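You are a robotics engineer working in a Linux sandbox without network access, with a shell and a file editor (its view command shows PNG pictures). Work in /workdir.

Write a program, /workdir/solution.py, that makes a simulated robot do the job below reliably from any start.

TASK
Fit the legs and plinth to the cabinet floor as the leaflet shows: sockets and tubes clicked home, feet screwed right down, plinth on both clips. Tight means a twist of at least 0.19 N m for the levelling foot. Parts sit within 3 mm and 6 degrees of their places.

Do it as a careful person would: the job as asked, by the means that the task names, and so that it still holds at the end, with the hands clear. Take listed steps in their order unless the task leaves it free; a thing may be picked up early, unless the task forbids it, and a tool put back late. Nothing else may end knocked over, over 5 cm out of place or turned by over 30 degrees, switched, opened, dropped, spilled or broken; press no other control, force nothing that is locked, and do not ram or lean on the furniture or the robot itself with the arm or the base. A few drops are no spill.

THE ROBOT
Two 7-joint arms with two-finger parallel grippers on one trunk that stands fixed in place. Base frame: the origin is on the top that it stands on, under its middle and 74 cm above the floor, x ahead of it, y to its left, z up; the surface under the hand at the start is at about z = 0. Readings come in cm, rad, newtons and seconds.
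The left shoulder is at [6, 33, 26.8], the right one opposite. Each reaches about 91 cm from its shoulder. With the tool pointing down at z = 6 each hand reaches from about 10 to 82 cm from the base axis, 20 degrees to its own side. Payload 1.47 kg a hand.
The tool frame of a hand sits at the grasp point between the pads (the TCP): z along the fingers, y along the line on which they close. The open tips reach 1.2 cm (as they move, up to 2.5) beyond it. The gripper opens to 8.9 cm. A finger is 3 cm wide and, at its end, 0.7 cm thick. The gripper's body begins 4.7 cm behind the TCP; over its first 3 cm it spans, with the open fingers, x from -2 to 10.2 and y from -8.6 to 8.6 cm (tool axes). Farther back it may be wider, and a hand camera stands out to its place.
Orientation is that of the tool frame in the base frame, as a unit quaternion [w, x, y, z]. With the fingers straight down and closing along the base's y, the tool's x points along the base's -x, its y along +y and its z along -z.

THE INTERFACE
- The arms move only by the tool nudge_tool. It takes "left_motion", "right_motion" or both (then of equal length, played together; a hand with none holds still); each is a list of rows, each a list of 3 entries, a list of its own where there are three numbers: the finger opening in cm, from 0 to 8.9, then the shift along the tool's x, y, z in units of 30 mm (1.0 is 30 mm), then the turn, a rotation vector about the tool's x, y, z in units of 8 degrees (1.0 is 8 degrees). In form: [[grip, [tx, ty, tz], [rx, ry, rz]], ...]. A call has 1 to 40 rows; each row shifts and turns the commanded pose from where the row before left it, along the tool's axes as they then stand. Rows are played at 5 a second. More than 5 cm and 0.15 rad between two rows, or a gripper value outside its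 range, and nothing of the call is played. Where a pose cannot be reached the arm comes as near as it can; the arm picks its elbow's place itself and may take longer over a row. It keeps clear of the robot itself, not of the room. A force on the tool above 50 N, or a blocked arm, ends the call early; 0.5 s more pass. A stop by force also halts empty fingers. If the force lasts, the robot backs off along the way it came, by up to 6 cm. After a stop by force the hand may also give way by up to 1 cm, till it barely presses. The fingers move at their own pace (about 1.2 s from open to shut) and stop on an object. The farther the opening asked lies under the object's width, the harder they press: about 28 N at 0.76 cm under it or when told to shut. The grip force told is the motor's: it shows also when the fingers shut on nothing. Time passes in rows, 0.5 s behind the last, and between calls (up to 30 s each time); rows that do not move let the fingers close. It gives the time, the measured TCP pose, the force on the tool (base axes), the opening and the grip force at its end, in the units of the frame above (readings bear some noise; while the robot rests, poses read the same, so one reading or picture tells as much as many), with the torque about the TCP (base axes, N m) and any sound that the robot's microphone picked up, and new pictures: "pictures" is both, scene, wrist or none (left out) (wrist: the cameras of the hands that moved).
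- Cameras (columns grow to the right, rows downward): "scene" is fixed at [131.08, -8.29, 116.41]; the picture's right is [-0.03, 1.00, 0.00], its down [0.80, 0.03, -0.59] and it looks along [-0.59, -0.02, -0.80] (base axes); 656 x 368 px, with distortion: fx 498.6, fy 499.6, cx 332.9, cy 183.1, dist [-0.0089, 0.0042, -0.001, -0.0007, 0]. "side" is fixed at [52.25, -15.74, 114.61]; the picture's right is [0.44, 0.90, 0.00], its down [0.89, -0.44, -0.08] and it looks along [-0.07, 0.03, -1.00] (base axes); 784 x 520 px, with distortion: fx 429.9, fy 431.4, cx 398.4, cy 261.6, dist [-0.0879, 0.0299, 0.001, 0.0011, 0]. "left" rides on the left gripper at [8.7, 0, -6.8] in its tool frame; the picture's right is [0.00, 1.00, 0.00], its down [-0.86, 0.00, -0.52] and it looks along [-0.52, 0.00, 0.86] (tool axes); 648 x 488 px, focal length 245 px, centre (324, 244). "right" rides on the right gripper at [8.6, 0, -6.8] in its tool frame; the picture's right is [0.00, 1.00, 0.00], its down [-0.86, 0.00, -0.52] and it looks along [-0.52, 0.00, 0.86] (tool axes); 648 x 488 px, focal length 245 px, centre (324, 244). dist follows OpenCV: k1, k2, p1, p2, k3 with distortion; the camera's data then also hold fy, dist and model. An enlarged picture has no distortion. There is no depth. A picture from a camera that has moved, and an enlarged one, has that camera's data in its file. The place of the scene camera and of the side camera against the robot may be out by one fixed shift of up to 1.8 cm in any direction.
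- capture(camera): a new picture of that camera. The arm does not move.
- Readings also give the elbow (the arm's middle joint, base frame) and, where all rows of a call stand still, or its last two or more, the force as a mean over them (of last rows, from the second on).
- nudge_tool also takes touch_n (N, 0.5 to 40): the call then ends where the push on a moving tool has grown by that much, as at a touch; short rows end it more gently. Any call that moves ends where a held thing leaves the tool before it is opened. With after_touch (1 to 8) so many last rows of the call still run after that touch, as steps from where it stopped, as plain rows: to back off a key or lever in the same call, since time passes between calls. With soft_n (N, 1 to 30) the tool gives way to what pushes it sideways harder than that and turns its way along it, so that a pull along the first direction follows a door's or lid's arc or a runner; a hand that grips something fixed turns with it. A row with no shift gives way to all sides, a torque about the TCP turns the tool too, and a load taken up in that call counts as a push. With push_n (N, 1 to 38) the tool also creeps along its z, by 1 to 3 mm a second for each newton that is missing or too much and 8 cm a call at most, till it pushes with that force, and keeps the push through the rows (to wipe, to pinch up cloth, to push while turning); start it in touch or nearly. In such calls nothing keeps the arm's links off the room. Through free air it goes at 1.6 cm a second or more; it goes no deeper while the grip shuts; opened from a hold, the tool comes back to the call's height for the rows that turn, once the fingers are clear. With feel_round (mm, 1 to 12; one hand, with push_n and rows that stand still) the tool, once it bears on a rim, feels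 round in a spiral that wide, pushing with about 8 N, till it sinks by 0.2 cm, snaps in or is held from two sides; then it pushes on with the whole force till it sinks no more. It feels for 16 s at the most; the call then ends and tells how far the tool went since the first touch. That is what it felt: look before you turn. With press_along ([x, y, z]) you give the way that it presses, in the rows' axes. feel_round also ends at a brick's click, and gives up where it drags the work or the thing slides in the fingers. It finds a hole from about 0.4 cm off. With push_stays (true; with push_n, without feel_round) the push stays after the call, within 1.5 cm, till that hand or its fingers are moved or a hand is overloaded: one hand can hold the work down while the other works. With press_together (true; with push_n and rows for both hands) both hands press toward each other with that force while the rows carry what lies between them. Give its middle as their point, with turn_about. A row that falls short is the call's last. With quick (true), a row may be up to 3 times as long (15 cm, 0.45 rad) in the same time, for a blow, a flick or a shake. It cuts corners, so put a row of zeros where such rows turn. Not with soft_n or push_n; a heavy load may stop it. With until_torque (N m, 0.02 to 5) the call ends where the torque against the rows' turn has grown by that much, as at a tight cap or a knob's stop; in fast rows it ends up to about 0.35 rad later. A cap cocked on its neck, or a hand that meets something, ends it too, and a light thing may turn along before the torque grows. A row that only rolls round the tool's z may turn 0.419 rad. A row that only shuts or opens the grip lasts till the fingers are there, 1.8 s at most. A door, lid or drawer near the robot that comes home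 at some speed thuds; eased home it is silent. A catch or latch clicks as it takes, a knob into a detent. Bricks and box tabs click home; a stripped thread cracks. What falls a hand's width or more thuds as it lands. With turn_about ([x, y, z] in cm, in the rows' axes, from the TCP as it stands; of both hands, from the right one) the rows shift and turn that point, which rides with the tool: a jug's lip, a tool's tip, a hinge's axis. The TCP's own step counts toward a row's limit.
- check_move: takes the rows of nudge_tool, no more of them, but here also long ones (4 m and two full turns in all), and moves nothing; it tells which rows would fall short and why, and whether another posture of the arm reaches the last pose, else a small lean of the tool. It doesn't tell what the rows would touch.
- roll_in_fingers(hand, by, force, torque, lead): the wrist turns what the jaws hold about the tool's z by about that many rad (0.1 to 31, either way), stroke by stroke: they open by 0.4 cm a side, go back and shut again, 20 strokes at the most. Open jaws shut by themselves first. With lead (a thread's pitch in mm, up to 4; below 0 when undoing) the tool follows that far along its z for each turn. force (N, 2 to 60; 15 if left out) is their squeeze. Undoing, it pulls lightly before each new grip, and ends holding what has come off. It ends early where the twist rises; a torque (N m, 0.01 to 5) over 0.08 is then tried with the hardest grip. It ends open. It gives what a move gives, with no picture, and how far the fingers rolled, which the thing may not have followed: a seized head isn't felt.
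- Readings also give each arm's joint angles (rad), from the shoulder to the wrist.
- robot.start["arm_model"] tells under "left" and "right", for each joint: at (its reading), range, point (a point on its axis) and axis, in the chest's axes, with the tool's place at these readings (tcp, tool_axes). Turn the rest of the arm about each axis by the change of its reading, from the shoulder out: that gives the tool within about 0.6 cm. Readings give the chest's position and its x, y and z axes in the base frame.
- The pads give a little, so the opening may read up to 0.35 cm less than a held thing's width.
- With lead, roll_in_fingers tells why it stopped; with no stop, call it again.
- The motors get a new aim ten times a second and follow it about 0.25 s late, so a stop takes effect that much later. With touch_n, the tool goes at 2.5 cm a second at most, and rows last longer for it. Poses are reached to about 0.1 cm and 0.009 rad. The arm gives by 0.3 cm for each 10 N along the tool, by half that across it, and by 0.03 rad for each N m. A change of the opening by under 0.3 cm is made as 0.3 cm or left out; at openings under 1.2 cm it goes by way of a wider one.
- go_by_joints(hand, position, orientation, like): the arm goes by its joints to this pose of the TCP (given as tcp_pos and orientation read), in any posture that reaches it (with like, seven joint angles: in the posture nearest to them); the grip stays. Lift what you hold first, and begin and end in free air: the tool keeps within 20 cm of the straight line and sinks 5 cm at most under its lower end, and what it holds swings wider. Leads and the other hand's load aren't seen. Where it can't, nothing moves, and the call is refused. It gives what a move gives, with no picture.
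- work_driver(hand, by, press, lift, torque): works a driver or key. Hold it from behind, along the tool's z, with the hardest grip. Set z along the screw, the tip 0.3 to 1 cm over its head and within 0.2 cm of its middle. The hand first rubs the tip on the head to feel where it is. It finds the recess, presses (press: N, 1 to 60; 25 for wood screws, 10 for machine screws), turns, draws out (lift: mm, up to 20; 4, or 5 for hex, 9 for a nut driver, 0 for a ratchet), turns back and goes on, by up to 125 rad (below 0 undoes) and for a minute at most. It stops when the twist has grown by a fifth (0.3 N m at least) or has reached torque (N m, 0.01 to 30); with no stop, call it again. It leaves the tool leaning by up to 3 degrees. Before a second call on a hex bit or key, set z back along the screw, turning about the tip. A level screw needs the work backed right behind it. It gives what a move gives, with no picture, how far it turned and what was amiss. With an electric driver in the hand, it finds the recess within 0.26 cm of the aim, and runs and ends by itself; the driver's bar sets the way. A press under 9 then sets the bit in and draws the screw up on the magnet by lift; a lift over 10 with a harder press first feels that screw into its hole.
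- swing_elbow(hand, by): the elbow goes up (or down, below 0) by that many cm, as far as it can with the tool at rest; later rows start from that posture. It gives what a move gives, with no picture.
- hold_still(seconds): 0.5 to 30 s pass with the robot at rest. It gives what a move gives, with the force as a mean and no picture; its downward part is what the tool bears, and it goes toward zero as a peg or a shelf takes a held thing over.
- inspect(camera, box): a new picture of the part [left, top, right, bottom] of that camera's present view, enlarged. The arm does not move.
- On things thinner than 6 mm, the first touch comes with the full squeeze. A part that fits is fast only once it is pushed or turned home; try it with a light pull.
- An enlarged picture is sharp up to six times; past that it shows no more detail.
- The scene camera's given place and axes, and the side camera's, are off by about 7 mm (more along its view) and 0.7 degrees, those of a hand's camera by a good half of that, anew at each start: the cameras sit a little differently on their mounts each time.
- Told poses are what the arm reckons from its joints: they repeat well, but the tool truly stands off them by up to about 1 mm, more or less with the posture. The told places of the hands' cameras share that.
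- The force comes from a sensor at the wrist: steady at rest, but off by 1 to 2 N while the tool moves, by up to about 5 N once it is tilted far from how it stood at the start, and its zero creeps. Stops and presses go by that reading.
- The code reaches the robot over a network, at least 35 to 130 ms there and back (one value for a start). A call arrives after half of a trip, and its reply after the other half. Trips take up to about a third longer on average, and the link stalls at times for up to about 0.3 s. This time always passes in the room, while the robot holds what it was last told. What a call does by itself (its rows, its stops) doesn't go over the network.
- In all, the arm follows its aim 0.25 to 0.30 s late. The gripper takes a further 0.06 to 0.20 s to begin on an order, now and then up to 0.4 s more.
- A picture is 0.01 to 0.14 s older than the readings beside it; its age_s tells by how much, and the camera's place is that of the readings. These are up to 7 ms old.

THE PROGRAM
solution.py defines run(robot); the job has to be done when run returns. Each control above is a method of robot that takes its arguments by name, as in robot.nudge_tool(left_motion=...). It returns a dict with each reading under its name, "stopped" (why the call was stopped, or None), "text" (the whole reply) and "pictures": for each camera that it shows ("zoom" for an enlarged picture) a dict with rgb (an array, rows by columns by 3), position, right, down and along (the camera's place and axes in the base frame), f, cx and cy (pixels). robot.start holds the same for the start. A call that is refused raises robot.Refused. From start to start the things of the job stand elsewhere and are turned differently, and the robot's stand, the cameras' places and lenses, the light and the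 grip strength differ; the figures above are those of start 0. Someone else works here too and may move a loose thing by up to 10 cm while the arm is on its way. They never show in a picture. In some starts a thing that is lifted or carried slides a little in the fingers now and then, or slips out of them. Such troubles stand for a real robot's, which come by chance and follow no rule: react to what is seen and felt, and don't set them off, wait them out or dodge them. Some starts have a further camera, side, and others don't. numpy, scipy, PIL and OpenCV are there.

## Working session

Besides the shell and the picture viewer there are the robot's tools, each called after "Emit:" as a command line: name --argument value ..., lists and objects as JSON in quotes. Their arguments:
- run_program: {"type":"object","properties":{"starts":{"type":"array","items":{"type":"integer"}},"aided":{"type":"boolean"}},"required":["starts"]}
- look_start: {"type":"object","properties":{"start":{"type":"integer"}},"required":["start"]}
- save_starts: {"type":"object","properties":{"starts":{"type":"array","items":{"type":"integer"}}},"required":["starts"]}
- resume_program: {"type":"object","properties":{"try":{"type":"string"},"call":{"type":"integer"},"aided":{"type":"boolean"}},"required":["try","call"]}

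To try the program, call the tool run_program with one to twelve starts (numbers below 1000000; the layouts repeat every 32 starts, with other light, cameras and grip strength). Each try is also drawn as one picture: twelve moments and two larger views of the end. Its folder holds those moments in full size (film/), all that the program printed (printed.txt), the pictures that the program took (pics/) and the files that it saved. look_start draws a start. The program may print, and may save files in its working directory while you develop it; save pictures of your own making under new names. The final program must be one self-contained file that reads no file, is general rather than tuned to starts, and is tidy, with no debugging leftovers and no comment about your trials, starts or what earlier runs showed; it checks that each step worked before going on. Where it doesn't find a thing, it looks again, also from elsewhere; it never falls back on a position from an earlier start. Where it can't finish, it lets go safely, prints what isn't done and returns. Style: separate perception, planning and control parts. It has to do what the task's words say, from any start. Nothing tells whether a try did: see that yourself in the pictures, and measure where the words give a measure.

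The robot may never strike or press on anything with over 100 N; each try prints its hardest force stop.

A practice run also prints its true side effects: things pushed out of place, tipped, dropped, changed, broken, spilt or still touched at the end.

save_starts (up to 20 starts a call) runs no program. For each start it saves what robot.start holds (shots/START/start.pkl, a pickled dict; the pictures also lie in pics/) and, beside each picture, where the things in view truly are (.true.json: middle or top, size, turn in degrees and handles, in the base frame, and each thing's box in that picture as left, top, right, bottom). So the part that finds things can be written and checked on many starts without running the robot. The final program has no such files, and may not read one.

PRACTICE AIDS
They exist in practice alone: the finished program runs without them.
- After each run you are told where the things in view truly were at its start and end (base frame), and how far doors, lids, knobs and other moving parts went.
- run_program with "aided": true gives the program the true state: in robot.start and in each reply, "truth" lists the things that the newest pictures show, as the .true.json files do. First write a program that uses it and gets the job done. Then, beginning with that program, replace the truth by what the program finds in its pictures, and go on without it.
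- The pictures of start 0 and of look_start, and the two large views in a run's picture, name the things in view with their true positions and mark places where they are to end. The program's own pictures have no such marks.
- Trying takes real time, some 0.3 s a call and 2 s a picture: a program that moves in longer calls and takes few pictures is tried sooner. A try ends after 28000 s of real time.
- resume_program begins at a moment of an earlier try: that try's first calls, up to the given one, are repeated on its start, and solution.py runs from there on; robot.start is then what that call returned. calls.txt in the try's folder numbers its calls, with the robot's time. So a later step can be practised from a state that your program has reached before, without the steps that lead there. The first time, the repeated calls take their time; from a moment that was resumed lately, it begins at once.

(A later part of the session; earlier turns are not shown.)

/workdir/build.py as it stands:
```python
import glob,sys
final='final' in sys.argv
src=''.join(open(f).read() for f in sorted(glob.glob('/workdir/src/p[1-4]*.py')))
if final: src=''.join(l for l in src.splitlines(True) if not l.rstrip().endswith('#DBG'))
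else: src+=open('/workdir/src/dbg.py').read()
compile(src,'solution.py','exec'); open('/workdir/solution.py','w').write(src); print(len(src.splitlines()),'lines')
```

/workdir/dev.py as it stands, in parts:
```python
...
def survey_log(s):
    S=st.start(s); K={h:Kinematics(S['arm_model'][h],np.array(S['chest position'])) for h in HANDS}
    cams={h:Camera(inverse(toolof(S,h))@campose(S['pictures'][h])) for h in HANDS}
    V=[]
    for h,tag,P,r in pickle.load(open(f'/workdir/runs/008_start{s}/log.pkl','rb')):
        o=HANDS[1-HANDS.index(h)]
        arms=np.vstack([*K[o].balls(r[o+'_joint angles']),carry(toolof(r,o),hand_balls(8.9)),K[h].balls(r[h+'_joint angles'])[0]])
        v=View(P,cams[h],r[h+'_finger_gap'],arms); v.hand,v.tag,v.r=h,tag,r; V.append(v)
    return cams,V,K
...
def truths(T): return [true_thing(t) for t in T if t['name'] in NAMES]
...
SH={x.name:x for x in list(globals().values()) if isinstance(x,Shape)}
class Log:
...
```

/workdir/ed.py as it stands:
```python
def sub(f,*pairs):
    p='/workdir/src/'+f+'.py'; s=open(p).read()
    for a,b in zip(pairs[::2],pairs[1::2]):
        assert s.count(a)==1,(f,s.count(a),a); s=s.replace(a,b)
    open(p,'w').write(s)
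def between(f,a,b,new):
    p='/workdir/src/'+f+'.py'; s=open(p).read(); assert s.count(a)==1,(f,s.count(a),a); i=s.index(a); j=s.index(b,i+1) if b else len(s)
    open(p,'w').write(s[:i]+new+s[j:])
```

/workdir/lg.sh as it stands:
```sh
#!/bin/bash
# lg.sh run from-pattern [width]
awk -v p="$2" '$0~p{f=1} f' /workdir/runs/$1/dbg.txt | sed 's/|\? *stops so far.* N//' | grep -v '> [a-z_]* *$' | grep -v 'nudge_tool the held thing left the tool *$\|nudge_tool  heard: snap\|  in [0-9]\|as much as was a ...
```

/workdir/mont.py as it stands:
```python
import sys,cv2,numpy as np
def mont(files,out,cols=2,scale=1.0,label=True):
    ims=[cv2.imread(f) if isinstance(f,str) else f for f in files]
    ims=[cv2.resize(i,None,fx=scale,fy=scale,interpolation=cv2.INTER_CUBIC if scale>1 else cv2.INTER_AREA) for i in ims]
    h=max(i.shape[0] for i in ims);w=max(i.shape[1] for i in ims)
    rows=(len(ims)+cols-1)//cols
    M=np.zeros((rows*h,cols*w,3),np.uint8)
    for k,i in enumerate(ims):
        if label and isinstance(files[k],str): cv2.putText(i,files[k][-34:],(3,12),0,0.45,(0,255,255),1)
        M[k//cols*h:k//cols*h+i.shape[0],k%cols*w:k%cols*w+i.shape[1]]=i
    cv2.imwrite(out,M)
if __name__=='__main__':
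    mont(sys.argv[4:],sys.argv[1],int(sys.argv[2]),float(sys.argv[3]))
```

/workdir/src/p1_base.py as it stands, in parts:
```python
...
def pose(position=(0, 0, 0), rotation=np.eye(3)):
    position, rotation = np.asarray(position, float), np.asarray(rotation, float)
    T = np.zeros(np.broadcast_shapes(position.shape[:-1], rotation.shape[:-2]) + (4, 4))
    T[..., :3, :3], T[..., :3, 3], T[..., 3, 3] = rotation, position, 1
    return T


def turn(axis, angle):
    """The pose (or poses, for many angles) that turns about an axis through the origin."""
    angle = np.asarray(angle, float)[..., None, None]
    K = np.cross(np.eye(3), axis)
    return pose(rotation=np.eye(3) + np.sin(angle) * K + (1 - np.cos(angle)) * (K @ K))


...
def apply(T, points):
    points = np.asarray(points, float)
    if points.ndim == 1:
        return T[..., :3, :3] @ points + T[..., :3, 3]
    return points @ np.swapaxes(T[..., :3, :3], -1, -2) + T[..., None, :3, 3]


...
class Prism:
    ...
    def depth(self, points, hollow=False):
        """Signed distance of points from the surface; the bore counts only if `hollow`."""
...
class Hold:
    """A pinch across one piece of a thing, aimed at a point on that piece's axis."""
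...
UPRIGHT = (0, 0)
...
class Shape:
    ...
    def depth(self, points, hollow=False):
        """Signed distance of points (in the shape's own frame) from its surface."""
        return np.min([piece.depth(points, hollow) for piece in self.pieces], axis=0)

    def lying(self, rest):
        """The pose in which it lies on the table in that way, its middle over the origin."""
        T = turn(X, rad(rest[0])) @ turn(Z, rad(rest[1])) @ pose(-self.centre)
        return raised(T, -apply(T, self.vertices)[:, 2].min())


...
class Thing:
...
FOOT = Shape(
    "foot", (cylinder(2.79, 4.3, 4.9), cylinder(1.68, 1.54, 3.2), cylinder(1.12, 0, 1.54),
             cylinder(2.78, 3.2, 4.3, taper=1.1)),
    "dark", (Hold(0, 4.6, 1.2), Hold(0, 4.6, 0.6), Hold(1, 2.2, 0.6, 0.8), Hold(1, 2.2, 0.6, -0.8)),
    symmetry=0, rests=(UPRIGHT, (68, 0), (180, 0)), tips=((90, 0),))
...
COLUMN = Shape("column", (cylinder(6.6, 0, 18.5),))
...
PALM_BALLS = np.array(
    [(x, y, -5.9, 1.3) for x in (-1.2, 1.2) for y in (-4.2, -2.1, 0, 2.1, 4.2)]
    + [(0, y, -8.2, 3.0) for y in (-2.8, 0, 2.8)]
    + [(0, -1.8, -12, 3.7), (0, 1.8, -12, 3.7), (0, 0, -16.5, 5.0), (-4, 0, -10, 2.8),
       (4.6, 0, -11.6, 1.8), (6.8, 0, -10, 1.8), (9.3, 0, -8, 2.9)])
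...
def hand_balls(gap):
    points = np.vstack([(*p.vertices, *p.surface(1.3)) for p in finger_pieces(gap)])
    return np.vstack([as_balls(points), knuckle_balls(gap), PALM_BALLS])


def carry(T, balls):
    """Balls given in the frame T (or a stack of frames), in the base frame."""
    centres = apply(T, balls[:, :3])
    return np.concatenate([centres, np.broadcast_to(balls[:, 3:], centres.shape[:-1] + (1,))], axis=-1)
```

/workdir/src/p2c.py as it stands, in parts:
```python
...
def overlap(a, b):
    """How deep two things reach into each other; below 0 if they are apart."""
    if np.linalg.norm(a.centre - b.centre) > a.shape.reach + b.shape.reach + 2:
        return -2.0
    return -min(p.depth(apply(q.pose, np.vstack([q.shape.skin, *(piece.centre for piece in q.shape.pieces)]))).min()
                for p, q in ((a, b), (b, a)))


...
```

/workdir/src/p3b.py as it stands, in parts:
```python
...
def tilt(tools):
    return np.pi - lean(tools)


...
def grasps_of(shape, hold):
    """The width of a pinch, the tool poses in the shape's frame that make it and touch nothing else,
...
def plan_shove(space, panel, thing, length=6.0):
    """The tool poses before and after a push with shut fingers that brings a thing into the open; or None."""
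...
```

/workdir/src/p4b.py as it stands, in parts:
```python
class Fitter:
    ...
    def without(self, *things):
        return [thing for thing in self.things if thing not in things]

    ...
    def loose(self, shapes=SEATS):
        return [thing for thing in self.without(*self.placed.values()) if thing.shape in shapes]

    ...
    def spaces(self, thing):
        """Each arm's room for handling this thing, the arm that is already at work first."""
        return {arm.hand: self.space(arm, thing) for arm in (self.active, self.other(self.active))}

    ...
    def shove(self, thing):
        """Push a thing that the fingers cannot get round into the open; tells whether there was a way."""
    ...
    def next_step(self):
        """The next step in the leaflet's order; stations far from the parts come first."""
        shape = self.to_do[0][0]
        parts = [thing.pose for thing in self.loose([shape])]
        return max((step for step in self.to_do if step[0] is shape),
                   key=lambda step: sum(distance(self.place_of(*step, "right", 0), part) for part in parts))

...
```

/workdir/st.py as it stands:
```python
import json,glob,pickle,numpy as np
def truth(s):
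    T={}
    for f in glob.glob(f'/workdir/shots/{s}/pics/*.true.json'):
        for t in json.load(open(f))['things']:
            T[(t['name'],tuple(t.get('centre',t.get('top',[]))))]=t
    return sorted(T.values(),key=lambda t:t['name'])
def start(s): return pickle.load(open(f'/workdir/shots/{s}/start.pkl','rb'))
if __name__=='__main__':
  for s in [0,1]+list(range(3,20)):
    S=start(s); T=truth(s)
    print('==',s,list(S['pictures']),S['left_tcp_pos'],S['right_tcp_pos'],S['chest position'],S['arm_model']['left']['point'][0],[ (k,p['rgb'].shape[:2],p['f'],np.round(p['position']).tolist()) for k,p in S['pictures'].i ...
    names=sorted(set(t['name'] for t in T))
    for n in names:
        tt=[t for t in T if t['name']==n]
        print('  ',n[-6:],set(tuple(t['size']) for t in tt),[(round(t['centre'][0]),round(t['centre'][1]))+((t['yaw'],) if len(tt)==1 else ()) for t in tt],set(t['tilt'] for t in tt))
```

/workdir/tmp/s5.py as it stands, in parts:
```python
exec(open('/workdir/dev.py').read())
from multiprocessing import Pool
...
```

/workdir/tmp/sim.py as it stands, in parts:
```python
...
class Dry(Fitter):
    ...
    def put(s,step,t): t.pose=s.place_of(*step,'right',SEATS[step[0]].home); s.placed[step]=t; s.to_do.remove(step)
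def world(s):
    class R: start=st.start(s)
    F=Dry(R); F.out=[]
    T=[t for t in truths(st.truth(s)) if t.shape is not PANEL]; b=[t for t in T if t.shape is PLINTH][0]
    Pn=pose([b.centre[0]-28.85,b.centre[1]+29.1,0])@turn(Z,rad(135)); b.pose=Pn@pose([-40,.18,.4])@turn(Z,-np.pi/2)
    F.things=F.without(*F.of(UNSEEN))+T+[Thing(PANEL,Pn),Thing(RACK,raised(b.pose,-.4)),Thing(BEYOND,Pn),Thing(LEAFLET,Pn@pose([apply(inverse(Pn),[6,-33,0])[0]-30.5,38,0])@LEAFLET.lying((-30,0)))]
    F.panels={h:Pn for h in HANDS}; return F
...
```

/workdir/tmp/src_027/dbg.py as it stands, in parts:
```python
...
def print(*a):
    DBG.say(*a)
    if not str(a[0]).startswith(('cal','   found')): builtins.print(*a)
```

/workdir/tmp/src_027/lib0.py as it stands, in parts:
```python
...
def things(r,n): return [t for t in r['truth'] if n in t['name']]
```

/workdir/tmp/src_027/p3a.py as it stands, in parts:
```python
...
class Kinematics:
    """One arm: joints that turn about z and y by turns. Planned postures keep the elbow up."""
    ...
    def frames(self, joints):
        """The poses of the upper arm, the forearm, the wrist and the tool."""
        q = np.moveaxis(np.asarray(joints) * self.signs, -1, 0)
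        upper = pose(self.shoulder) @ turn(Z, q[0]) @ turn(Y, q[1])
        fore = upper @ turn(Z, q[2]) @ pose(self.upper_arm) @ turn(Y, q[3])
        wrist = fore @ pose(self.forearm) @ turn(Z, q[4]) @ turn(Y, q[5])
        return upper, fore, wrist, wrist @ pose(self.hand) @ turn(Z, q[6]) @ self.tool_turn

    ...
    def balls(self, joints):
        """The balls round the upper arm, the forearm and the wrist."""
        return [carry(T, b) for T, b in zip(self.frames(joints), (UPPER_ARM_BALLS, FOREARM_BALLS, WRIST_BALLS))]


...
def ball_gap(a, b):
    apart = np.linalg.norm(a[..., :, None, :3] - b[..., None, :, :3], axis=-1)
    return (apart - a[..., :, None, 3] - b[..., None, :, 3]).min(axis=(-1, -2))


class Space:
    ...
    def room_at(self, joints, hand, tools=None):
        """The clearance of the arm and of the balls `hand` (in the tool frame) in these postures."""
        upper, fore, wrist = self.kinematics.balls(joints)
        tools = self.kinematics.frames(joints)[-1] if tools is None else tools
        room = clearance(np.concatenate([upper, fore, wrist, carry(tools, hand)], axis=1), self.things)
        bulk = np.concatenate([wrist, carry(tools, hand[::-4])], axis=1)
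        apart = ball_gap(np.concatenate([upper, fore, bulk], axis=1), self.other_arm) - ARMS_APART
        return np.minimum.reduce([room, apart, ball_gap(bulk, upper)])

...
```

```bash
cd /workdir && sed -n 1,58p src/p3a.py | grep -v '^$' | head -60; cat > tmp/c1.py <<'EOF'
exec(open('/workdir/dev.py').read())
for f in sorted(glob.glob('runs/02[4-9]*/dbg.txt')):
    s=int(f.split('start')[1].split('/')[0]); S=st.start(s); K=Kinematics(S['arm_model']['left'],np.array(S['chest position']))
    col=Thing(COLUMN,pose(K.shoulder*(1,1,0)))
    def rep(q,gap=5.1):
        q=np.array(q); u,fo,w=K.balls(q); T=K.frames(q)[-1]; ax=apply(T,np.outer([0,-5,-10,-17],Z))
        return 'tcp %s tilt %d  col: fore %.1f wrist %.1f palm %.1f fing %.1f axis %s upper-wrist %.1f upper-palm %.1f'%(T[:3,3].round(),np.degrees(tilt(T)),*[(col.depth(b[:,:3])-b[:,3]).min() for b in (fo,w,carry(T,PALM_BALLS),carry(T,hand_balls(gap)))],np.linalg.norm((ax-K.shoulder)[:,:2],axis=1).round(1),ball_gap(w,u),ball_gap(carry(T,PALM_BALLS),u))
    for l in open(f):
        if 'BARRED' in l:
            m=re.findall(r'\[[^\]]*\]',l)
            if len(m)==2: print(s,K.shoulder[:2].round(),'at  ',rep(eval(m[0]))); print(s,'     goal',rep(eval(m[1])))
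    try: L=Log(f.split('/')[1])
    except: continue
    Q=[v['joints'] for v in L.d['views'] if v['hand']=='left']
    q=min(Q,key=lambda q:np.linalg.norm((K.frames(q)[-1][:3,3]-K.shoulder)[:2])); 
    if np.linalg.norm((K.frames(q)[-1][:3,3]-K.shoulder)[:2])<14.5: print(s,'ok',rep(q))
EOF
python3 tmp/c1.py | sed 's/  */ /g'; grep -h "REFUSED" runs/025_start7/dbg.txt | cut -c1-220 | sort -k3 | uniq -f2 | head -3
```

```text
# ======================================================================================
# Planning
# ======================================================================================
class Kinematics:
    """One arm: joints that turn about z and y by turns. Planned postures keep the elbow up."""
    def __init__(self, model, chest):
        points, axes = np.array(model["point"]) + chest, unit(np.array(model["axis"], float))
        self.low, self.high = np.array(model["range"]).T
        T, origins, signs = np.eye(4), [], []
        for point, axis, reading in zip(points, axes, model["at"]):
            origins.append(apply(T, point))
            signs.append(np.sign((T[:3, :3] @ axis).sum()))
            T = T @ pose(point) @ turn(axis, -reading) @ pose(-point)
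        tool = T @ pose(np.array(model["tcp"]) + chest, np.array(model["tool_axes"]).T)
        self.signs, self.shoulder = np.array(signs), origins[1]
        self.upper_arm, self.forearm = origins[3] - origins[1], origins[5] - origins[3]
        self.hand, self.tool_turn = tool[:3, 3] - origins[5], turn(Z, heading(tool))
    def frames(self, joints):
        """The poses of the upper arm, the forearm, the wrist and the tool."""
        q = np.moveaxis(np.asarray(joints) * self.signs, -1, 0)
        upper = pose(self.shoulder) @ turn(Z, q[0]) @ turn(Y, q[1])
        fore = upper @ turn(Z, q[2]) @ pose(self.upper_arm) @ turn(Y, q[3])
        wrist = fore @ pose(self.forearm) @ turn(Z, q[4]) @ turn(Y, q[5])
        return upper, fore, wrist, wrist @ pose(self.hand) @ turn(Z, q[6]) @ self.tool_turn
    def solve(self, tools, spare=0.075):
        """Joint angles for a stack of tool poses, and which of them leave the joints `spare` rad of travel."""
        a, b = np.linalg.norm(self.upper_arm), np.linalg.norm(self.forearm)
        bend_a, bend_b = (np.arctan2(v[0], v[2]) for v in (self.upper_arm, self.forearm))
        wanted = tools @ self.tool_turn.T
        wrist = tools[:, :3, 3] - self.hand[2] * tools[:, :3, 2] - self.shoulder
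        for _ in range(14):
            out, span = np.hypot(wrist[:, 0], wrist[:, 1]), np.linalg.norm(wrist, axis=1)
            elbow = np.arccos(np.clip((span ** 2 - a * a - b * b) / (2 * a * b), -1, 1))
            q1 = np.arctan2(wrist[:, 1], wrist[:, 0])
            q2 = np.arctan2(out, wrist[:, 2]) - np.arctan2(b * np.sin(elbow), a + b * np.cos(elbow)) - bend_a
            q4 = elbow + bend_a - bend_b
            fore = turn(Z, q1) @ turn(Y, q2 + q4)
            rest = np.swapaxes(fore, 1, 2) @ wanted
            q5, q6 = np.arctan2(rest[:, 1, 2], rest[:, 0, 2]), lean(rest)
            miss = tools[:, :3, 3] - self.shoulder - apply(fore @ turn(Z, q5) @ turn(Y, q6), self.hand) - wrist
            wrist = wrist + 0.8 * miss
        q7 = np.arctan2(rest[:, 2, 1], -rest[:, 2, 0])
        joints = np.column_stack([q1, q2, 0 * q1, q4, q5, q6, q7]) * self.signs
        within = np.all((joints > self.low + spare) & (joints < self.high - spare), axis=1)
        return joints, within & (np.linalg.norm(miss, axis=1) < 0.1) & (np.minimum(elbow, q6) > 0.17 + 2 * spare)
    def balls(self, joints):
        """The balls round the upper arm, the forearm and the wrist."""
        return [carry(T, b) for T, b in zip(self.frames(joints), (UPPER_ARM_BALLS, FOREARM_BALLS, WRIST_BALLS))]
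PLENTY = 1.5        # clearances above this are not told apart
ARMS_APART = 8.2    # the robot keeps its arms this far from each other
3 ok tcp [17. 26. 10.] tilt 29 col: fore 18.4 wrist 14.2 palm 5.0 fing 3.4 axis [12.6 15.1 17.6 21. ] upper-wrist 8.1 upper-palm 6.2
7 ok tcp [17. 25. 20.] tilt 31 col: fore 25.5 wrist 20.8 palm 8.6 fing 4.4 axis [13.3 15.3 17.5 20.7] upper-wrist 12.8 upper-palm 1.2
12 [ 6. 33.] at tcp [26. 9. 33.] tilt 7 col: fore 30.9 wrist 38.1 palm 28.2 fing 24.4 axis [31.1 31.5 31.9 32.5] upper-wrist 25.8 upper-palm 22.5
12 goal tcp [ 4. 13. 33.] tilt 17 col: fore 25.0 wrist 29.5 palm 19.0 fing 15.2 axis [20.1 19. 18.1 16.8] upper-wrist 16.2 upper-palm 10.5
12 [ 6. 33.] at tcp [ 19. -20. 11.] tilt 35 col: fore 28.7 wrist 35.2 palm 41.7 fing 40.6 axis [54.9 54.3 53.9 53.7] upper-wrist 27.8 upper-palm 39.0
12 goal tcp [ 11. -24. 8.] tilt 37 col: fore 27.7 wrist 35.6 palm 43.4 fing 42.4 axis [56.8 56.1 55.7 55.2] upper-wrist 28.3 upper-palm 39.7
12 [ 6. 33.] at tcp [16. 23. 11.] tilt 26 col: fore 19.2 wrist 15.1 palm 6.1 fing 4.7 axis [14.2 16.4 18.5 21.6] upper-wrist 8.1 upper-palm 6.7
12 goal tcp [11. 24. 8.] tilt 29 col: fore 16.4 wrist 11.5 palm 2.8 fing 1.1 axis [10.8 13.2 15.6 19. ] upper-wrist 5.1 upper-palm 5.4
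12 ok tcp [15. 24. 8.] tilt 37 col: fore 16.7 wrist 11.4 palm 3.5 fing 1.6 axis [12.3 14.3 16.6 20.2] upper-wrist 6.1 upper-palm 7.2
14 [ 6. 33.] at tcp [26. 9. 33.] tilt 6 col: fore 30.9 wrist 38.0 palm 28.1 fing 24.3 axis [31. 31.4 31.8 32.4] upper-wrist 25.7 upper-palm 22.4
14 goal tcp [ 4. 13. 33.] tilt 17 col: fore 25.0 wrist 29.5 palm 19.0 fing 15.2 axis [20.1 19. 18.1 16.8] upper-wrist 16.2 upper-palm 10.5
16 ok tcp [ 9. 21. 10.] tilt 29 col: fore 17.3 wrist 12.2 palm 3.4 fing 1.9 axis [12.5 14.3 16.2 19.1] upper-wrist 4.9 upper-palm 5.7
19 [ 6. 33.] at tcp [26. 9. 33.] tilt 7 col: fore 30.9 wrist 38.0 palm 28.2 fing 24.4 axis [31.1 31.5 31.9 32.5] upper-wrist 25.8 upper-palm 22.5
19 goal tcp [ 4. 13. 33.] tilt 17 col: fore 25.0 wrist 29.5 palm 19.1 fing 15.3 axis [20.1 19.1 18.1 16.9] upper-wrist 16.3 upper-palm 10.6
19 [ 6. 33.] at tcp [19. 26. 10.] tilt 33 col: fore 18.7 wrist 13.9 palm 5.6 fing 3.9 axis [14.5 16.3 18.4 21.5] upper-wrist 7.5 upper-palm 7.4
19 goal tcp [14. 25. 8.] tilt 37 col: fore 15.8 wrist 10.1 palm 2.0 fing 0.7 axis [11.5 13.2 15.3 18.7] upper-wrist 4.4 upper-palm 6.3
19 [ 6. 33.] at tcp [15. 25. 9.] tilt 37 col: fore 17.0 wrist 11.6 palm 2.2 fing 1.4 axis [12.1 13.9 16.1 19.6] upper-wrist 5.6 upper-palm 3.0
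19 goal tcp [14. 25. 8.] tilt 37 col: fore 15.8 wrist 10.1 palm 1.3 fing 0.7 axis [11.5 13.2 15.3 18.7] upper-wrist 4.4 upper-palm 3.2
19 [ 6. 33.] at tcp [15. 25. 9.] tilt 37 col: fore 17.0 wrist 11.6 palm 2.2 fing 1.4 axis [12.1 13.9 16.1 19.6] upper-wrist 5.6 upper-palm 3.0
19 goal tcp [14. 25. 8.] tilt 44 col: fore 15.7 wrist 9.9 palm 1.8 fing 0.7 axis [11.5 13.1 15.3 19.1] upper-wrist 5.5 upper-palm 3.7
19 ok tcp [13. 24. 8.] tilt 29 col: fore 16.4 wrist 11.3 palm 3.4 fing 1.2 axis [11.5 13.6 15.8 19.1] upper-wrist 5.0 upper-palm 5.8
5 [ 6. 33.] at tcp [26. 9. 33.] tilt 6 col: fore 30.9 wrist 38.1 palm 28.1 fing 24.3 axis [31. 31.4 31.8 32.4] upper-wrist 25.8 upper-palm 22.4
5 goal tcp [ 4. 13. 32.] tilt 17 col: fore 24.9 wrist 29.5 palm 19.0 fing 15.1 axis [20. 18.9 18. 16.7] upper-wrist 16.2 upper-palm 10.4
7 [ 6. 33.] at tcp [19. 37. 10.] tilt 33 col: fore 18.3 wrist 13.0 palm 4.8 fing 3.5 axis [14.1 15.8 17.7 20.7] upper-wrist 6.4 upper-palm 6.9
7 goal tcp [17. 37. 8.] tilt 37 col: fore 15.4 wrist 9.2 palm 1.3 fing 0.6 axis [11.3 12.7 14.6 17.8] upper-wrist 3.3 upper-palm 6.0
7 [ 6. 33.] at tcp [18. 37. 9.] tilt 36 col: fore 17.3 wrist 11.9 palm 3.8 fing 1.8 axis [12.5 14.5 16.8 20.2] upper-wrist 6.2 upper-palm 6.7
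7 goal tcp [17. 37. 8.] tilt 37 col: fore 16.5 wrist 11.1 palm 3.1 fing 0.7 axis [11.5 13.6 16.1 19.8] upper-wrist 5.9 upper-palm 6.7
7 [ 6. 33.] at tcp [17. 39. 9.] tilt 34 col: fore 16.2 wrist 10.4 palm 2.4 fing 1.6 axis [12.3 13.7 15.6 18.5] upper-wrist 3.9 upper-palm 6.0
7 goal tcp [16. 38. 8.] tilt 37 col: fore 15.6 wrist 9.7 palm 1.6 fing 0.6 axis [11.3 12.9 14.9 18.2] upper-wrist 3.8 upper-palm 6.1
7 [ 6. 33.] at tcp [20. 32. 11.] tilt 26 col: fore 18.8 wrist 14.7 palm 4.2 fing 3.0 axis [13.7 15.7 17.9 20.9] upper-wrist 7.6 upper-palm 4.1
7 goal tcp [17. 37. 8.] tilt 37 col: fore 15.4 wrist 9.2 palm 1.3 fing 0.6 axis [11.3 12.7 14.6 17.8] upper-wrist 3.3 upper-palm 1.4
7 [ 6. 33.] at tcp [19. 34. 10.] tilt 30 col: fore 17.9 wrist 13.5 palm 3.0 fing 2.0 axis [12.7 15. 17.3 20.6] upper-wrist 7.1 upper-palm 3.5
7 goal tcp [17. 37. 8.] tilt 37 col: fore 16.5 wrist 11.1 palm 0.8 fing 0.7 axis [11.5 13.6 16.1 19.8] upper-wrist 5.9 upper-palm 2.2
7 [ 6. 33.] at tcp [17. 39. 9.] tilt 33 col: fore 16.2 wrist 10.3 palm 1.7 fing 1.6 axis [12.3 13.7 15.5 18.5] upper-wrist 3.8 upper-palm 3.2
7 goal tcp [16. 38. 8.] tilt 37 col: fore 15.6 wrist 9.7 palm 1.3 fing 0.6 axis [11.3 12.9 14.9 18.2] upper-wrist 3.8 upper-palm 3.2
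7 [ 6. 33.] at tcp [17. 39. 9.] tilt 33 col: fore 16.2 wrist 10.3 palm 1.7 fing 1.6 axis [12.3 13.7 15.5 18.5] upper-wrist 3.8 upper-palm 3.2
7 goal tcp [16. 38. 8.] tilt 45 col: fore 15.5 wrist 9.5 palm 1.4 fing 0.3 axis [11.3 12.7 14.9 18.6] upper-wrist 4.9 upper-palm 3.6
7 [ 6. 33.] at tcp [19. 36. 10.] tilt 25 col: fore 18.1 wrist 13.9 palm 5.3 fing 3.5 axis [13.4 15.5 17.7 20.6] upper-wrist 7.0 upper-palm 6.6
7 goal tcp [16. 38. 8.] tilt 29 col: fore 16.5 wrist 11.4 palm 3.3 fing 1.2 axis [11.3 13.6 15.8 19.1] upper-wrist 5.1 upper-palm 5.8
0 [ 6. 33.] at tcp [26. 9. 33.] tilt 6 col: fore 30.9 wrist 38.0 palm 28.1 fing 24.3 axis [31. 31.4 31.8 32.4] upper-wrist 25.7 upper-palm 22.4
0 goal tcp [ 4. 13. 33.] tilt 17 col: fore 25.0 wrist 29.5 palm 19.1 fing 15.3 axis [20.1 19.1 18.1 16.9] upper-wrist 16.2 upper-palm 10.6
13 [ 6. 33.] at tcp [26. 9. 33.] tilt 6 col: fore 30.9 wrist 38.0 palm 28.1 fing 24.4 axis [31.1 31.4 31.8 32.4] upper-wrist 25.7 upper-palm 22.5
13 goal tcp [ 4. 13. 32.] tilt 17 col: fore 25.0 wrist 29.5 palm 19.0 fing 15.2 axis [20.1 19. 18.1 16.9] upper-wrist 16.3 upper-palm 10.5
14 [ 6. 33.] at tcp [26. 9. 33.] tilt 6 col: fore 30.9 wrist 38.0 palm 28.2 fing 24.4 axis [31. 31.4 31.8 32.3] upper-wrist 25.7 upper-palm 22.4
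14 goal tcp [ 4. 13. 32.] tilt 17 col: fore 25.0 wrist 29.5 palm 19.0 fing 15.2 axis [20.1 19.1 18.1 16.9] upper-wrist 16.2 upper-palm 10.6
16 ok tcp [ 9. 21. 10.] tilt 29 col: fore 17.4 wrist 12.3 palm 3.4 fing 1.9 axis [12.5 14.3 16.2 19.1] upper-wrist 5.0 upper-palm 5.7
19 [ 6. 33.] at tcp [26. 9. 33.] tilt 6 col: fore 30.9 wrist 38.1 palm 28.2 fing 24.4 axis [31.1 31.5 31.9 32.4] upper-wrist 25.8 upper-palm 22.5
19 goal tcp [ 4. 13. 33.] tilt 17 col: fore 25.0 wrist 29.5 palm 19.1 fing 15.3 axis [20.1 19.1 18.1 16.9] upper-wrist 16.3 upper-palm 10.6
19 [ 6. 33.] at tcp [15. 25. 9.] tilt 35 col: fore 16.5 wrist 11.2 palm 2.8 fing 1.3 axis [12. 13.8 15.9 19.3] upper-wrist 5.0 upper-palm 6.3
19 goal tcp [14. 25. 8.] tilt 37 col: fore 15.9 wrist 10.1 palm 2.0 fing 0.7 axis [11.5 13.2 15.3 18.7] upper-wrist 4.4 upper-palm 6.3
19 [ 6. 33.] at tcp [15. 25. 9.] tilt 37 col: fore 17.1 wrist 11.9 palm 2.3 fing 1.4 axis [12.1 14. 16.2 19.7] upper-wrist 5.9 upper-palm 2.9
19 goal tcp [14. 25. 8.] tilt 37 col: fore 15.9 wrist 10.1 palm 1.3 fing 0.7 axis [11.5 13.2 15.3 18.7] upper-wrist 4.4 upper-palm 3.2
19 ok tcp [13. 24. 8.] tilt 30 col: fore 16.3 wrist 11.3 palm 3.4 fing 1.1 axis [11.4 13.6 15.8 19.1] upper-wrist 5.0 upper-palm 5.8
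235 t401    > REFUSED go_by_joints it found no way there; nothing moved
```

```bash
cd /workdir && python3 - <<'EOF'
from ed import *
sub('p3a','''ARMS_APART = 8.2    # the robot keeps its arms this far from each other
''','''ARMS_APART = 8.2    # the robot keeps its arms this far from each other
OFF_COLUMN = 14.8   # and the middle of a palm this far from the axis of its arm's column
''','''        return np.minimum.reduce([room, apart, ball_gap(bulk, upper)])''','''        palms = apply(tools, -7 * Z) - self.kinematics.shoulder
        folded = np.linalg.norm(np.maximum(palms, (-np.inf, -np.inf, 0)), axis=1) - OFF_COLUMN
        return np.minimum.reduce([room, apart, 3 * folded, ball_gap(bulk, upper)])''')
EOF
cat tmp/sim.py | head -40; (OMP_NUM_THREADS=1 timeout 560 python3 tmp/sim.py clip 7 12 19 6 3 16 0 1 4 > tmp/o1.txt 2>&1 &  OMP_NUM_THREADS=1 timeout 560 python3 tmp/sim.py clip 5 8 9 10 11 13 14 15 17 18 > tmp/o2.txt 2>&1; wait); cat tmp/o1.txt tmp/o2.txt | cut -c1-200
```

```text
exec(open('/workdir/dev.py').read())
exec(open('src/dbg.py').read()); P=builtins.print; DBG.say=lambda *a:None
class Dry(Fitter):
    def take(s,t,p):
        s.out.append('%s%s(%d/%d p%d r%s)'%(t.shape.name[0],p.hand[0].upper(),np.degrees(tilt(t.pose@p.grasp))+.5,np.degrees(tilt(p.target@p.grasp))+.5,p.dbg[0].piece,p.dbg[1].replace(' ','/').replace('0.','.'))); s.cur=t,p; s.active=s.arms[p.hand]; return s.active
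    def set_down(s,arm,targets): s.cur[0].pose=s.cur[1].target; s.out.append('STAGE%s%d'%(apply(inverse(s.panels['right']),s.cur[0].centre)[:2].round().astype(int).tolist(),np.degrees(lean(s.cur[0].pose))+.5)); s.fall(s.cur[0])
    def fall(s,t):
        if t.shape is CLIP and .1<lean(t.pose)<1: t.pose=pose([*t.centre[:2],apply(t.pose,CLIP.vertices)[:,2].min()])@turn(Z,heading(t.pose))@CLIP.lying(UPRIGHT)
    def study_tubes(s): pass
    def search(s,*a,**k): pass
    def find_again(s,*a,**k): pass
    def step(s,step):
        try:
            t,p=s.choose(*step); s.take(t,p)
        except Setback as e:
            t=s.loose([step[0]])[0]; s.out.append('FAIL %s %s'%(t.shape.name,t.centre.round(1)))
        s.put(step,t)
    def put(s,step,t): t.pose=s.place_of(*step,'right',SEATS[step[0]].home); s.placed[step]=t; s.to_do.remove(step)
def world(s):
    class R: start=st.start(s)
    F=Dry(R); F.out=[]
    T=[t for t in truths(st.truth(s)) if t.shape is not PANEL]; b=[t for t in T if t.shape is PLINTH][0]
    Pn=pose([b.centre[0]-28.85,b.centre[1]+29.1,0])@turn(Z,rad(135)); b.pose=Pn@pose([-40,.18,.4])@turn(Z,-np.pi/2)
    F.things=F.without(*F.of(UNSEEN))+T+[Thing(PANEL,Pn),Thing(RACK,raised(b.pose,-.4)),Thing(BEYOND,Pn),Thing(LEAFLET,Pn@pose([apply(inverse(Pn),[6,-33,0])[0]-30.5,38,0])@LEAFLET.lying((-30,0)))]
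    F.panels={h:Pn for h in HANDS}; return F
if __name__=='__main__':
  kinds=sys.argv[1].split(',')
  for s in map(int,sys.argv[2:]):
    F=world(s); t0=time.time()
    while F.to_do:
        step=F.next_step()
        if not F.loose([step[0]]): t=Thing(step[0],pose()); F.things.append(t); F.put(step,t)
        elif step[0].name in kinds: F.step(step)
        else: F.put(step,F.loose([step[0]])[0])
    P(s,*F.out,'%.0fs'%(time.time()-t0),flush=True)
7 cR(0/0 p1 r.80/.48) cL(38/38 p1 r.37/1.00) STAGE[32, -3]0 cR(0/0 p1 r.80/.48) 1s
12 cR(0/0 p1 r.80/.48) cR(38/38 p0 r.30/.52) 1s
Traceback (most recent call last):
  File "/workdir/src/p4a.py", line 50, in call
    reply = getattr(self.robot, control)(**arguments)
            ~~~~~~~^^^^^^^^^^^^^^^^^^^^^
AttributeError: type object 'R' has no attribute 'go_by_joints'

During handling of the above exception, another exception occurred:

Traceback (most recent call last):
  File "/workdir/tmp/sim.py", line 33, in <module>
    elif step[0].name in kinds: F.step(step)
                                ~~~~~~^^^^^^
  File "/workdir/tmp/sim.py", line 14, in step
    t,p=s.choose(*step); s.take(t,p)
        ~~~~~~~~^^^^^^^
  File "/workdir/src/p4b.py", line 462, in choose
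    self.make_way(self.loose([shape]), targets, seat.stroke)
    ~~~~~~~~~~~~~^^^^^^^^^^^^^^^^^^^^^^^^^^^^^^^^^^^^^^^^^^^
  File "/workdir/src/p4b.py", line 435, in make_way
    if any(part.shape in SMALL and self.shove(part) for part in parts):
       ~~~^^^^^^^^^^^^^^^^^^^^^^^^^^^^^^^^^^^^^^^^^^^^^^^^^^^^^^^^^^^^
  File "/workdir/src/p4b.py", line 435, in <genexpr>
    if any(part.shape in SMALL and self.shove(part) for part in parts):
                                   ~~~~~~~~~~^^^^^^
  File "/workdir/src/p4b.py", line 403, in shove
    self.park(self.other(arm))
    ~~~~~~~~~^^^^^^^^^^^^^^^^^
  File "/workdir/src/p4b.py", line 57, in park
    self.travel(arm, arm.parked)
    ~~~~~~~~~~~^^^^^^^^^^^^^^^^^
  File "/workdir/src/p4b.py", line 49, in travel
    arm.swing(posture)
    ~~~~~~~~~^^^^^^^^^
  File "/workdir/src/p4a.py", line 102, in swing
    reply = self.call("go_by_joints", hand=self.hand, position=goal[:3, 3].tolist(), like=joints.tolist(),
  File "/workdir/src/p4a.py", line 51, in call
    except self.robot.Refused as refusal:
           ^^^^^^^^^^^^^^^^^^
AttributeError: type object 'R' has no attribute 'Refused'
5 cR(0/0 p1 r.80/.48) cL(38/38 p0 r.47/.52) 1s
8 cR(0/0 p1 r.80/.48) cL(15/15 p0 r1.00/.27) 1s
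9 cR(0/0 p1 r.80/.48) cL(0/0 p1 r.80/.48) 0s
10 cR(0/0 p1 r.80/.48) cR(15/15 p0 r1.00/.27) 1s
11 cR(0/0 p1 r.80/.48) cL(15/15 p0 r1.00/.27) 1s
13 cR(0/0 p1 r.80/.48) cR(15/15 p0 r1.00/.27) 1s
14 cR(0/0 p1 r.80/.48) cL(38/38 p0 r.47/.52) 1s
15 cR(0/0 p1 r.80/.48) cL(15/15 p0 r1.00/.27) 1s
17 cR(0/0 p1 r.80/.48) cL(38/38 p0 r.47/.52) 1s
18 cR(0/0 p1 r.80/.48) cL(0/0 p1 r.80/.48) 0s
```

```bash
cd /workdir && python3 - <<'EOF'
from ed import *
sub('p3a','OFF_COLUMN = 14.8 ','OFF_COLUMN = 14.3 ','3 * folded','folded')
s=open('/workdir/tmp/sim.py').read()
s=s.replace("    def study_tubes","""    def shove(s,t):
        for h,sp in s.spaces(t).items():
            if k:=plan_shove(sp,s.panels[h],t):
                t.pose=pose((k[1]-k[0])[:3,3]*6/7)@t.pose; s.out.append('SHOVE%s%s'%(h[0].upper(),(k[1]-k[0])[:2,3].round().astype(int).tolist())); return True
    def study_tubes""")
open('/workdir/tmp/sim.py','w').write(s)
EOF
cat > tmp/d4.py <<'EOF'
__name__='x'; exec(open('/workdir/tmp/sim.py').read())
rng=np.random.default_rng(int(sys.argv[1])); SS=[0,1]+list(range(3,20))
if sys.argv[1]=='0': P(sorted((round(float(min(np.linalg.norm((p-[6,33,0])[:,:2],axis=1).min() for p in [t.corners])),1),round(float(np.linalg.norm((t.centre-[6,33,0])[:2])),1),s,t.shape.name[0]) for s in SS for t in truths(st.truth(s)))[:9])
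for n in range(14):
    s=rng.choice(SS); F=world(s); kind=SH[sys.argv[2]]
    while F.to_do[0][0] is not kind or len(F.loose([kind]))>1:
        step=F.next_step()
        if not F.loose([step[0]]): F.things.append(Thing(step[0],pose()))
        F.put(step,F.loose([step[0]])[0])
    if not F.loose([kind]): continue
    t=F.loose([kind])[0]; sh=F.arms['left'].kinematics.shoulder
    for _ in range(99):
        a=rng.uniform(-1.7,.6); r=rng.uniform(10.3,12.5); t.pose=pose([sh[0]+r*np.cos(a),sh[1]+r*np.sin(a),0])@turn(Z,rng.uniform(0,6.3))@kind.lying(UPRIGHT)
        if all(overlap(t,o)<-.5 for o in F.without(t)): break
    c=t.centre; t0=time.time(); F.step(F.next_step()); P('%.1f'%r,*F.out,'%.0fs'%(time.time()-t0),flush=True)
EOF
(OMP_NUM_THREADS=1 timeout 560 python3 tmp/d4.py 0 clip > tmp/o1.txt 2>&1 &  OMP_NUM_THREADS=1 timeout 560 python3 tmp/d4.py 1 socket > tmp/o2.txt 2>&1; wait); cat tmp/o1.txt tmp/o2.txt | cut -c1-200
```

```text
[(8.5, 11.0, 12, 'c'), (8.8, 12.2, 0, 'c'), (9.1, 11.4, 19, 'c'), (9.1, 11.5, 7, 'c'), (9.6, 12.8, 5, 'c'), (9.7, 11.9, 3, 's'), (9.8, 12.0, 16, 's'), (11.4, 14.4, 18, 's'), (11.9, 14.6, 17, 's')]
12.3 cL(45/45 p0 r.12/.64) 0s
11.5 cL(38/38 p1 r1.00/1.00) STAGE[32, -3]0 cR(0/0 p1 r.80/.48) 1s
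12.2 cL(38/38 p0 r.47/.52) 0s
10.7 cL(38/38 p1 r1.00/1.00) STAGE[32, -3]0 cL(15/15 p0 r1.00/.27) 2s
11.2 cL(38/38 p0 r.47/.52) 0s
11.8 cL(38/38 p0 r.47/.52) 0s
12.5 cL(38/38 p0 r.47/.52) 0s
11.7 cR(38/38 p1 r1.00/1.00) STAGE[32, -3]0 cR(0/0 p1 r.80/.48) 1s
11.9 cL(38/38 p0 r.47/.79) STAGE[32, 0]0 cR(0/0 p1 r.80/.48) 1s
11.4 cL(30/30 p0 r.13/.37) 0s
11.6 cR(38/38 p0 r.47/.52) 0s
11.0 cL(38/38 p0 r.47/.52) 0s
11.7 cL(38/38 p0 r.47/.52) 0s
12.0 cL(38/38 p0 r.47/.52) 0s
10.6 sL(38/38 p0 r1.00/1.15) 0s
11.2 sL(30/30 p0 r1.00/1.26) 0s
10.9 sL(30/30 p0 r.85/1.26) 0s
12.4 sL(23/23 p0 r1.00/1.39) 0s
10.7 sR(38/38 p0 r1.00/1.15) 0s
10.6 sR(38/38 p0 r1.00/1.15) 0s
12.3 sL(23/23 p0 r1.00/1.39) 0s
11.3 sL(30/30 p0 r1.00/1.26) 0s
11.6 sL(30/30 p0 r1.00/1.26) 0s
11.4 sL(30/30 p0 r1.00/1.24) 0s
10.7 sL(38/38 p0 r1.00/1.15) 0s
10.5 sR(38/38 p0 r1.00/1.15) 0s
11.3 sL(30/30 p0 r1.00/1.24) 0s
11.7 sL(30/30 p0 r1.00/1.26) 0s
```

```bash
cd /workdir && echo "027_start7 298" > tmp/resume.txt && python3 build.py
```

```text
2130 lines
```

Emit:
resume_program --try "027_start7" --call 298 --aided true

```text
start 7: the program ran to its end; ended at 3125 s after 1059 calls; force stops 0; side effects: none; picture: runs/028_start7/film.png
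truly, at the start (base frame, cm): plinth clip middle [38.2, 24.0, 1.9], turned -165.0 degrees; plinth clip middle [17.0, 36.4, 1.9], turned -147.0 degrees; plinth board middle [76.3, -33.2, 7.5], turned 45.0 degrees; leg socket middle [34.8, 16.6, 2.1], turned 136.0 degrees; leg tube middle [71.6, -7.0, 1.5], turned 54.0 degrees; levelling foot middle [61.0, -20.1, 2.5], turned -83.0 degrees; leg socket middle [25.9, 24.1, 2.1], turned 110.0 degrees; leg tube middle [73.8, -13.0, 1.5], turned -106.0 degrees; levelling foot middle [68.4, -29.5, 2.5], turned 142.0 degrees; leg socket middle [24.2, 3.5, 2.1], turned -74.0 degrees; leg tube middle [65.8, -14.9, 5.2], turned 131.0 degrees; levelling foot middle [46.2, -32.5, 2.5], turned -84.0 degrees; leg socket middle [11.0, 4.8, 2.1], turned 122.0 degrees; leg tube middle [74.9, -23.2, 1.5], turned 176.0 degrees; levelling foot middle [59.2, -39.8, 2.5], turned 60.0 degrees; cabinet floor panel middle [47.5, -4.1, 0.9], turned 135.0 degrees
truly, at the end (base frame, cm): plinth clip middle [49.2, -16.4, 6.9], turned 134.0 degrees; plinth clip middle [35.3, -2.2, 6.9], turned 135.0 degrees; plinth board middle [76.3, -33.2, 7.5], turned 45.0 degrees; leg socket middle [60.9, -4.9, 3.0], turned 135.0 degrees; leg tube middle [60.9, -4.9, 7.6], turned 20.0 degrees; levelling foot middle [36.2, -1.2, 13.9], turned -67.0 degrees; leg socket middle [46.9, 9.3, 3.0], turned 135.0 degrees; leg tube middle [50.3, -15.4, 7.6], turned -61.0 degrees; levelling foot middle [50.3, -15.4, 13.9], turned 141.0 degrees; leg socket middle [50.3, -15.4, 3.0], turned -135.0 degrees; leg tube middle [36.2, -1.2, 7.6], turned 118.0 degrees; levelling foot middle [46.9, 9.3, 13.9], turned -78.0 degrees; leg socket middle [36.2, -1.2, 3.0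], turned 134.0 degrees; leg tube middle [46.9, 9.3, 7.6], turned -110.0 degrees; levelling foot middle [66.6, -19.0, 2.5], turned -162.0 degrees; cabinet leaflet middle [40.0, -51.9, 13.3], turned 138.0 degrees
Trying again: the left hand cannot get to its goal.
Trying again: the robot refused go_by_joints: it found no way there; nothing moved.
Trying again: the foot has left the fingers.
Trying again: no way was found to bring a foot to its place.
Trying again: the foot has left the fingers.
Trying again: no way was found to bring a foot to its place.
Trying again: no way was found to bring a foot to its place.
Trying again: no way was found to bring a foot to its place.
Trying again: no way was found to bring a foot to its place.
Trying again: no way was found to bring a foot to its place.
Giving up: no way was found to bring a foot to its place.
Not done: foot 4, plinth 1
```

```bash
cd /workdir; S='s/(Hold(piece=\([0-9]\).*))/p\1/'; ./lg.sh 028_start7 'CHECKPOINT' 170 | sed "$S" | grep 'CHECK\|Try\|take\|shove\|BARRED\|leant' | head -48
```

```text
300 t0 CHECKPOINT tube
300 t0 take foot [61. -21. 2.4] right p0, '1.00 1.50') [0. 0.]
314 t525 shove tube [71. -12. 1.5] [-4.7 -5.2]
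339 t600 take tube [71.6 -18.2 1.5] right p0, '0.54 1.50') [31. 60.]
363 t656 CHECKPOINT tube
363 t656 take tube [67.4 -12.2 1.5] left p0, '0.13 0.75') [31. 60.]
390 t703 CHECKPOINT clip
390 t703 take clip [38.2 24.1 1.7] right p1, '0.80 0.47') [0. 0.]
415 t765 CHECKPOINT clip
415 t765 take clip [16.9 36.4 1.7] left p0, '0.30 0.52') [38. 38.]
422 t777 BARRED False [-0.007, -0.476, 0.058, 2.957, -0.222, 1.253, -0.262] [0.081, -0.453, 0.0, 2.979, -0.252, 1.242, -0.239] 5.2
422 t777 Trying again: the left hand cannot get to its goal.
422 t777 take clip [16.9 36.4 1.7] left p0, '0.30 0.52') [38. 37.]
427 t785 BARRED False [0.03, -0.469, 0.065, 2.943, -0.216, 1.279, 2.246] [0.081, -0.453, 0.0, 2.979, -0.252, 1.242, 2.903] 5.2
427 t785 Trying again: the robot refused go_by_joints: it found no way there; nothing moved.
427 t785 take clip [16.9 36.4 1.7] left p1, '0.48 1.00') [38. 38.]
441 t809 take clip [27. 20.5 1.8] right p1, '1.00 0.48') [0. 0.]
463 t846 CHECKPOINT foot
463 t846 take foot [59.3 -39.8 2.4] right p0, '1.00 1.50') [0. 0.]
471 t862 Trying again: the foot has left the fingers.
483 t878 take foot [46.2 -32.5 2.4] right p0, '1.00 1.50') [0. 0.]
527 t968 CHECKPOINT foot
527 t968 take foot [29.2 -18.2 2.4] right p0, '1.00 1.50') [0. 0.]
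563 t1042 CHECKPOINT foot
563 t1042 take foot [68.4 -29.5 2.4] right p0, '1.00 1.50') [8. 8.]
603 t1121 CHECKPOINT foot
603 t1121 take foot [55.1 -0.4 4.2] right p1, '1.00 1.50') [0. 0.]
629 t1188 take foot [66.6 -19. 2.4] right p1, '1.00 1.50') [0. 0.]
653 t1251 take foot [58.3 -27.5 2.4] right p1, '1.00 1.50') [0. 0.]
677 t1316 take foot [66.7 -18.9 2.4] right p1, '1.00 1.50') [0. 0.]
701 t1382 Trying again: no way was found to bring a foot to its place.
701 t1382 take foot [58.1 -27.5 2.4] right p1, '1.00 1.50') [0. 0.]
725 t1447 take foot [66.6 -19.1 2.4] right p1, '1.00 1.50') [0. 0.]
749 t1511 take foot [58.1 -27.5 2.4] right p1, '1.00 1.50') [0. 0.]
757 t1555 Trying again: the foot has left the fingers.
768 t1569 take foot [66. -19.6 2.4] right p1, '1.00 1.50') [0. 0.]
792 t1636 take foot [58.3 -27.4 2.4] right p1, '1.00 1.50') [0. 0.]
816 t1700 take foot [66.7 -19. 2.4] right p1, '1.00 1.50') [0. 0.]
840 t1766 take foot [58.3 -27.5 2.4] right p1, '1.00 1.50') [0. 0.]
864 t1832 Trying again: no way was found to bring a foot to its place.
864 t1832 take foot [66.7 -18.9 2.4] right p1, '1.00 1.50') [0. 0.]
888 t1896 take foot [58.2 -27.5 2.4] right p1, '1.00 1.50') [0. 0.]
912 t1962 take foot [66.6 -19. 2.4] right p1, '1.00 1.50') [0. 0.]
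936 t2026 take foot [58.2 -27.5 2.4] right p1, '1.00 1.50') [0. 0.]
960 t2090 Trying again: no way was found to bring a foot to its place.
960 t2090 take foot [66.7 -19. 2.4] right p1, '1.00 1.50') [0. 0.]
984 t2154 take foot [58.2 -27.4 2.4] right p1, '1.00 1.50') [0. 0.]
1008 t2218 take foot [66.7 -19.1 2.4] right p1, '1.00 1.50') [0. 0.]
```

```bash
cd /workdir && cat > tmp/g1.py <<'EOF'
exec(open('/workdir/dev.py').read())
for h in [*FOOT.holds,Hold(1,2.0,0.3),Hold(1,1.8,0.2),Hold(1,2.0,0.4,.9),Hold(1,2.0,0.4,-.9),Hold(2,.6,.4,.8),Hold(2,.6,.4,-.8)]:
    w,G,f=grasps_of(FOOT,h); p=np.round(np.degrees(np.arctan2(-G[:,2,0],-G[:,2,2])))
    print(h,[(int(a),round(float(f[p==a].mean()),1)) for a in np.unique(p)][::2])
EOF
python3 tmp/g1.py | sed 's/, pitches=(-180, 180)//; s/, /,/g'; cat tmp/d3.py; ./lg.sh 028_start7 '603 t1121 take' 150 | head -8
```

```text
Hold(piece=0,height=4.6,depth=1.2,aside=0.0) [(-150,1.0),(-135,1.0),(-120,1.0),(-105,1.0),(-90,1.0),(-75,1.0),(-60,1.0),(-45,1.0),(-30,1.0),(-15,1.0),(0,1.0),(15,1.0),(30,1.0),(45,1.0),(60,1.0),(75,1.0),(90,1.0),(105,1.0),(120,1.0),(135,1.0),(150,1.0)]
Hold(piece=0,height=4.6,depth=0.6,aside=0.0) [(-180,1.0),(-165,1.0),(-150,1.0),(-135,1.0),(-120,1.0),(-90,1.0),(-75,1.0),(-37,1.0),(-22,1.0),(-7,1.0),(8,1.0),(23,1.0),(38,1.0),(75,1.0),(90,1.0),(120,1.0),(135,1.0),(150,1.0),(165,1.0)]
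Hold(piece=1,height=2.2,depth=0.6,aside=0.8) [(-180,0.7),(-165,0.7),(60,0.9),(75,0.8),(90,0.8),(105,0.8),(165,0.7)]
Hold(piece=1,height=2.2,depth=0.6,aside=-0.8) [(-180,0.7),(-165,0.7),(-105,0.8),(-90,0.8),(-75,0.8),(-60,0.9),(165,0.7)]
Hold(piece=1,height=2.0,depth=0.3,aside=0.0) [(-180,0.4),(-165,0.4),(-150,0.4),(142,0.4),(158,0.4),(172,0.4)]
Hold(piece=1,height=1.8,depth=0.2,aside=0.0) []
Hold(piece=1,height=2.0,depth=0.4,aside=0.9) [(-180,0.5),(-165,0.5),(-150,0.5),(68,0.7),(83,0.6),(98,0.6),(112,0.7),(128,0.6),(142,0.5),(158,0.5),(172,0.5)]
Hold(piece=1,height=2.0,depth=0.4,aside=-0.9) [(-180,0.5),(-165,0.5),(-150,0.5),(-135,0.5),(-120,0.6),(-105,0.6),(-90,0.6),(-75,0.6),(-60,0.7),(158,0.5),(172,0.5)]
Hold(piece=2,height=0.6,depth=0.4,aside=0.8) [(-180,0.6),(-165,0.6),(90,0.8),(105,0.9),(142,0.6),(158,0.6),(172,0.6)]
Hold(piece=2,height=0.6,depth=0.4,aside=-0.8) [(-180,0.6),(-165,0.6),(-150,0.6),(-135,0.7),(-97,0.8),(158,0.6),(172,0.6)]
import sys; exec(open('/workdir/tmp/d1.py').read())
rng=np.random.default_rng(int(sys.argv[1]))
for sh in [SH[n] for n in sys.argv[2:]]:
  for rest in sh.rests[1:]:
    for k in range(4):
        s=int(rng.choice([0,3,4,8,9,13,15,17])); F=world(s); upto(F,sh)
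        while sum(a is sh for a,b in F.to_do)>1 and len(F.loose([sh]))>1: F.put(F.next_step(),F.loose([sh])[0])
        t=F.loose([sh])[0]
        while True:
            x,y=rng.uniform(*((-12,42) if sh in(SOCKET,CLIP) else (-36,12))),rng.uniform(-16,22); on=abs(x)<15 and abs(y)<13.5
            t.pose=F.panels['right']@pose([x,y,1.8*on])@turn(Z,rng.uniform(0,7))@sh.lying(rest)
            if all(overlap(t,o)<.05 for o in F.without(t)): break
        t0=time.time(); F.step(F.next_step()); P(s,rest,'%d,%d'%(x,y),*F.out,'%.0fs'%(time.time()-t0),flush=True)
603 t1121 take foot [55.1 -0.4 4.2] right (Hold(piece=1, height=2.2, depth=0.6, aside=0.8, pitches=(-180, 180)), '1.00 1.50') [0. 0.]
607 t1156 pre #37 0.75 [0.1 -0.06 0.] [0. 0. 0.] true[0.06 0.01 0.05] tilt 180
614 t1166 found steady 0.66 free 0.75 moved 0.30 [-0.1 0.02 0.18]
614 t1166 held #38 0.66 [0. 0. 0.] [0. 0. 0.] true[0.01 -0.04 -0.] tilt 180
629 t1188 world 2 missing [] views 53
629 t1188 take foot [66.6 -19. 2.4] right (Hold(piece=1, height=2.2, depth=0.6, aside=0.8, pitches=(-180, 180)), '1.00 1.50') [0. 0.]
632 t1223 pre #39 0.77 [-0.01 -0.03 0.] [0. 0. 0.] true[0.04 0.02 0.05] tilt 180
638 t1231 found steady 0.62 free 0.73 moved 0.30 [-0.1 0.03 0.17]
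```

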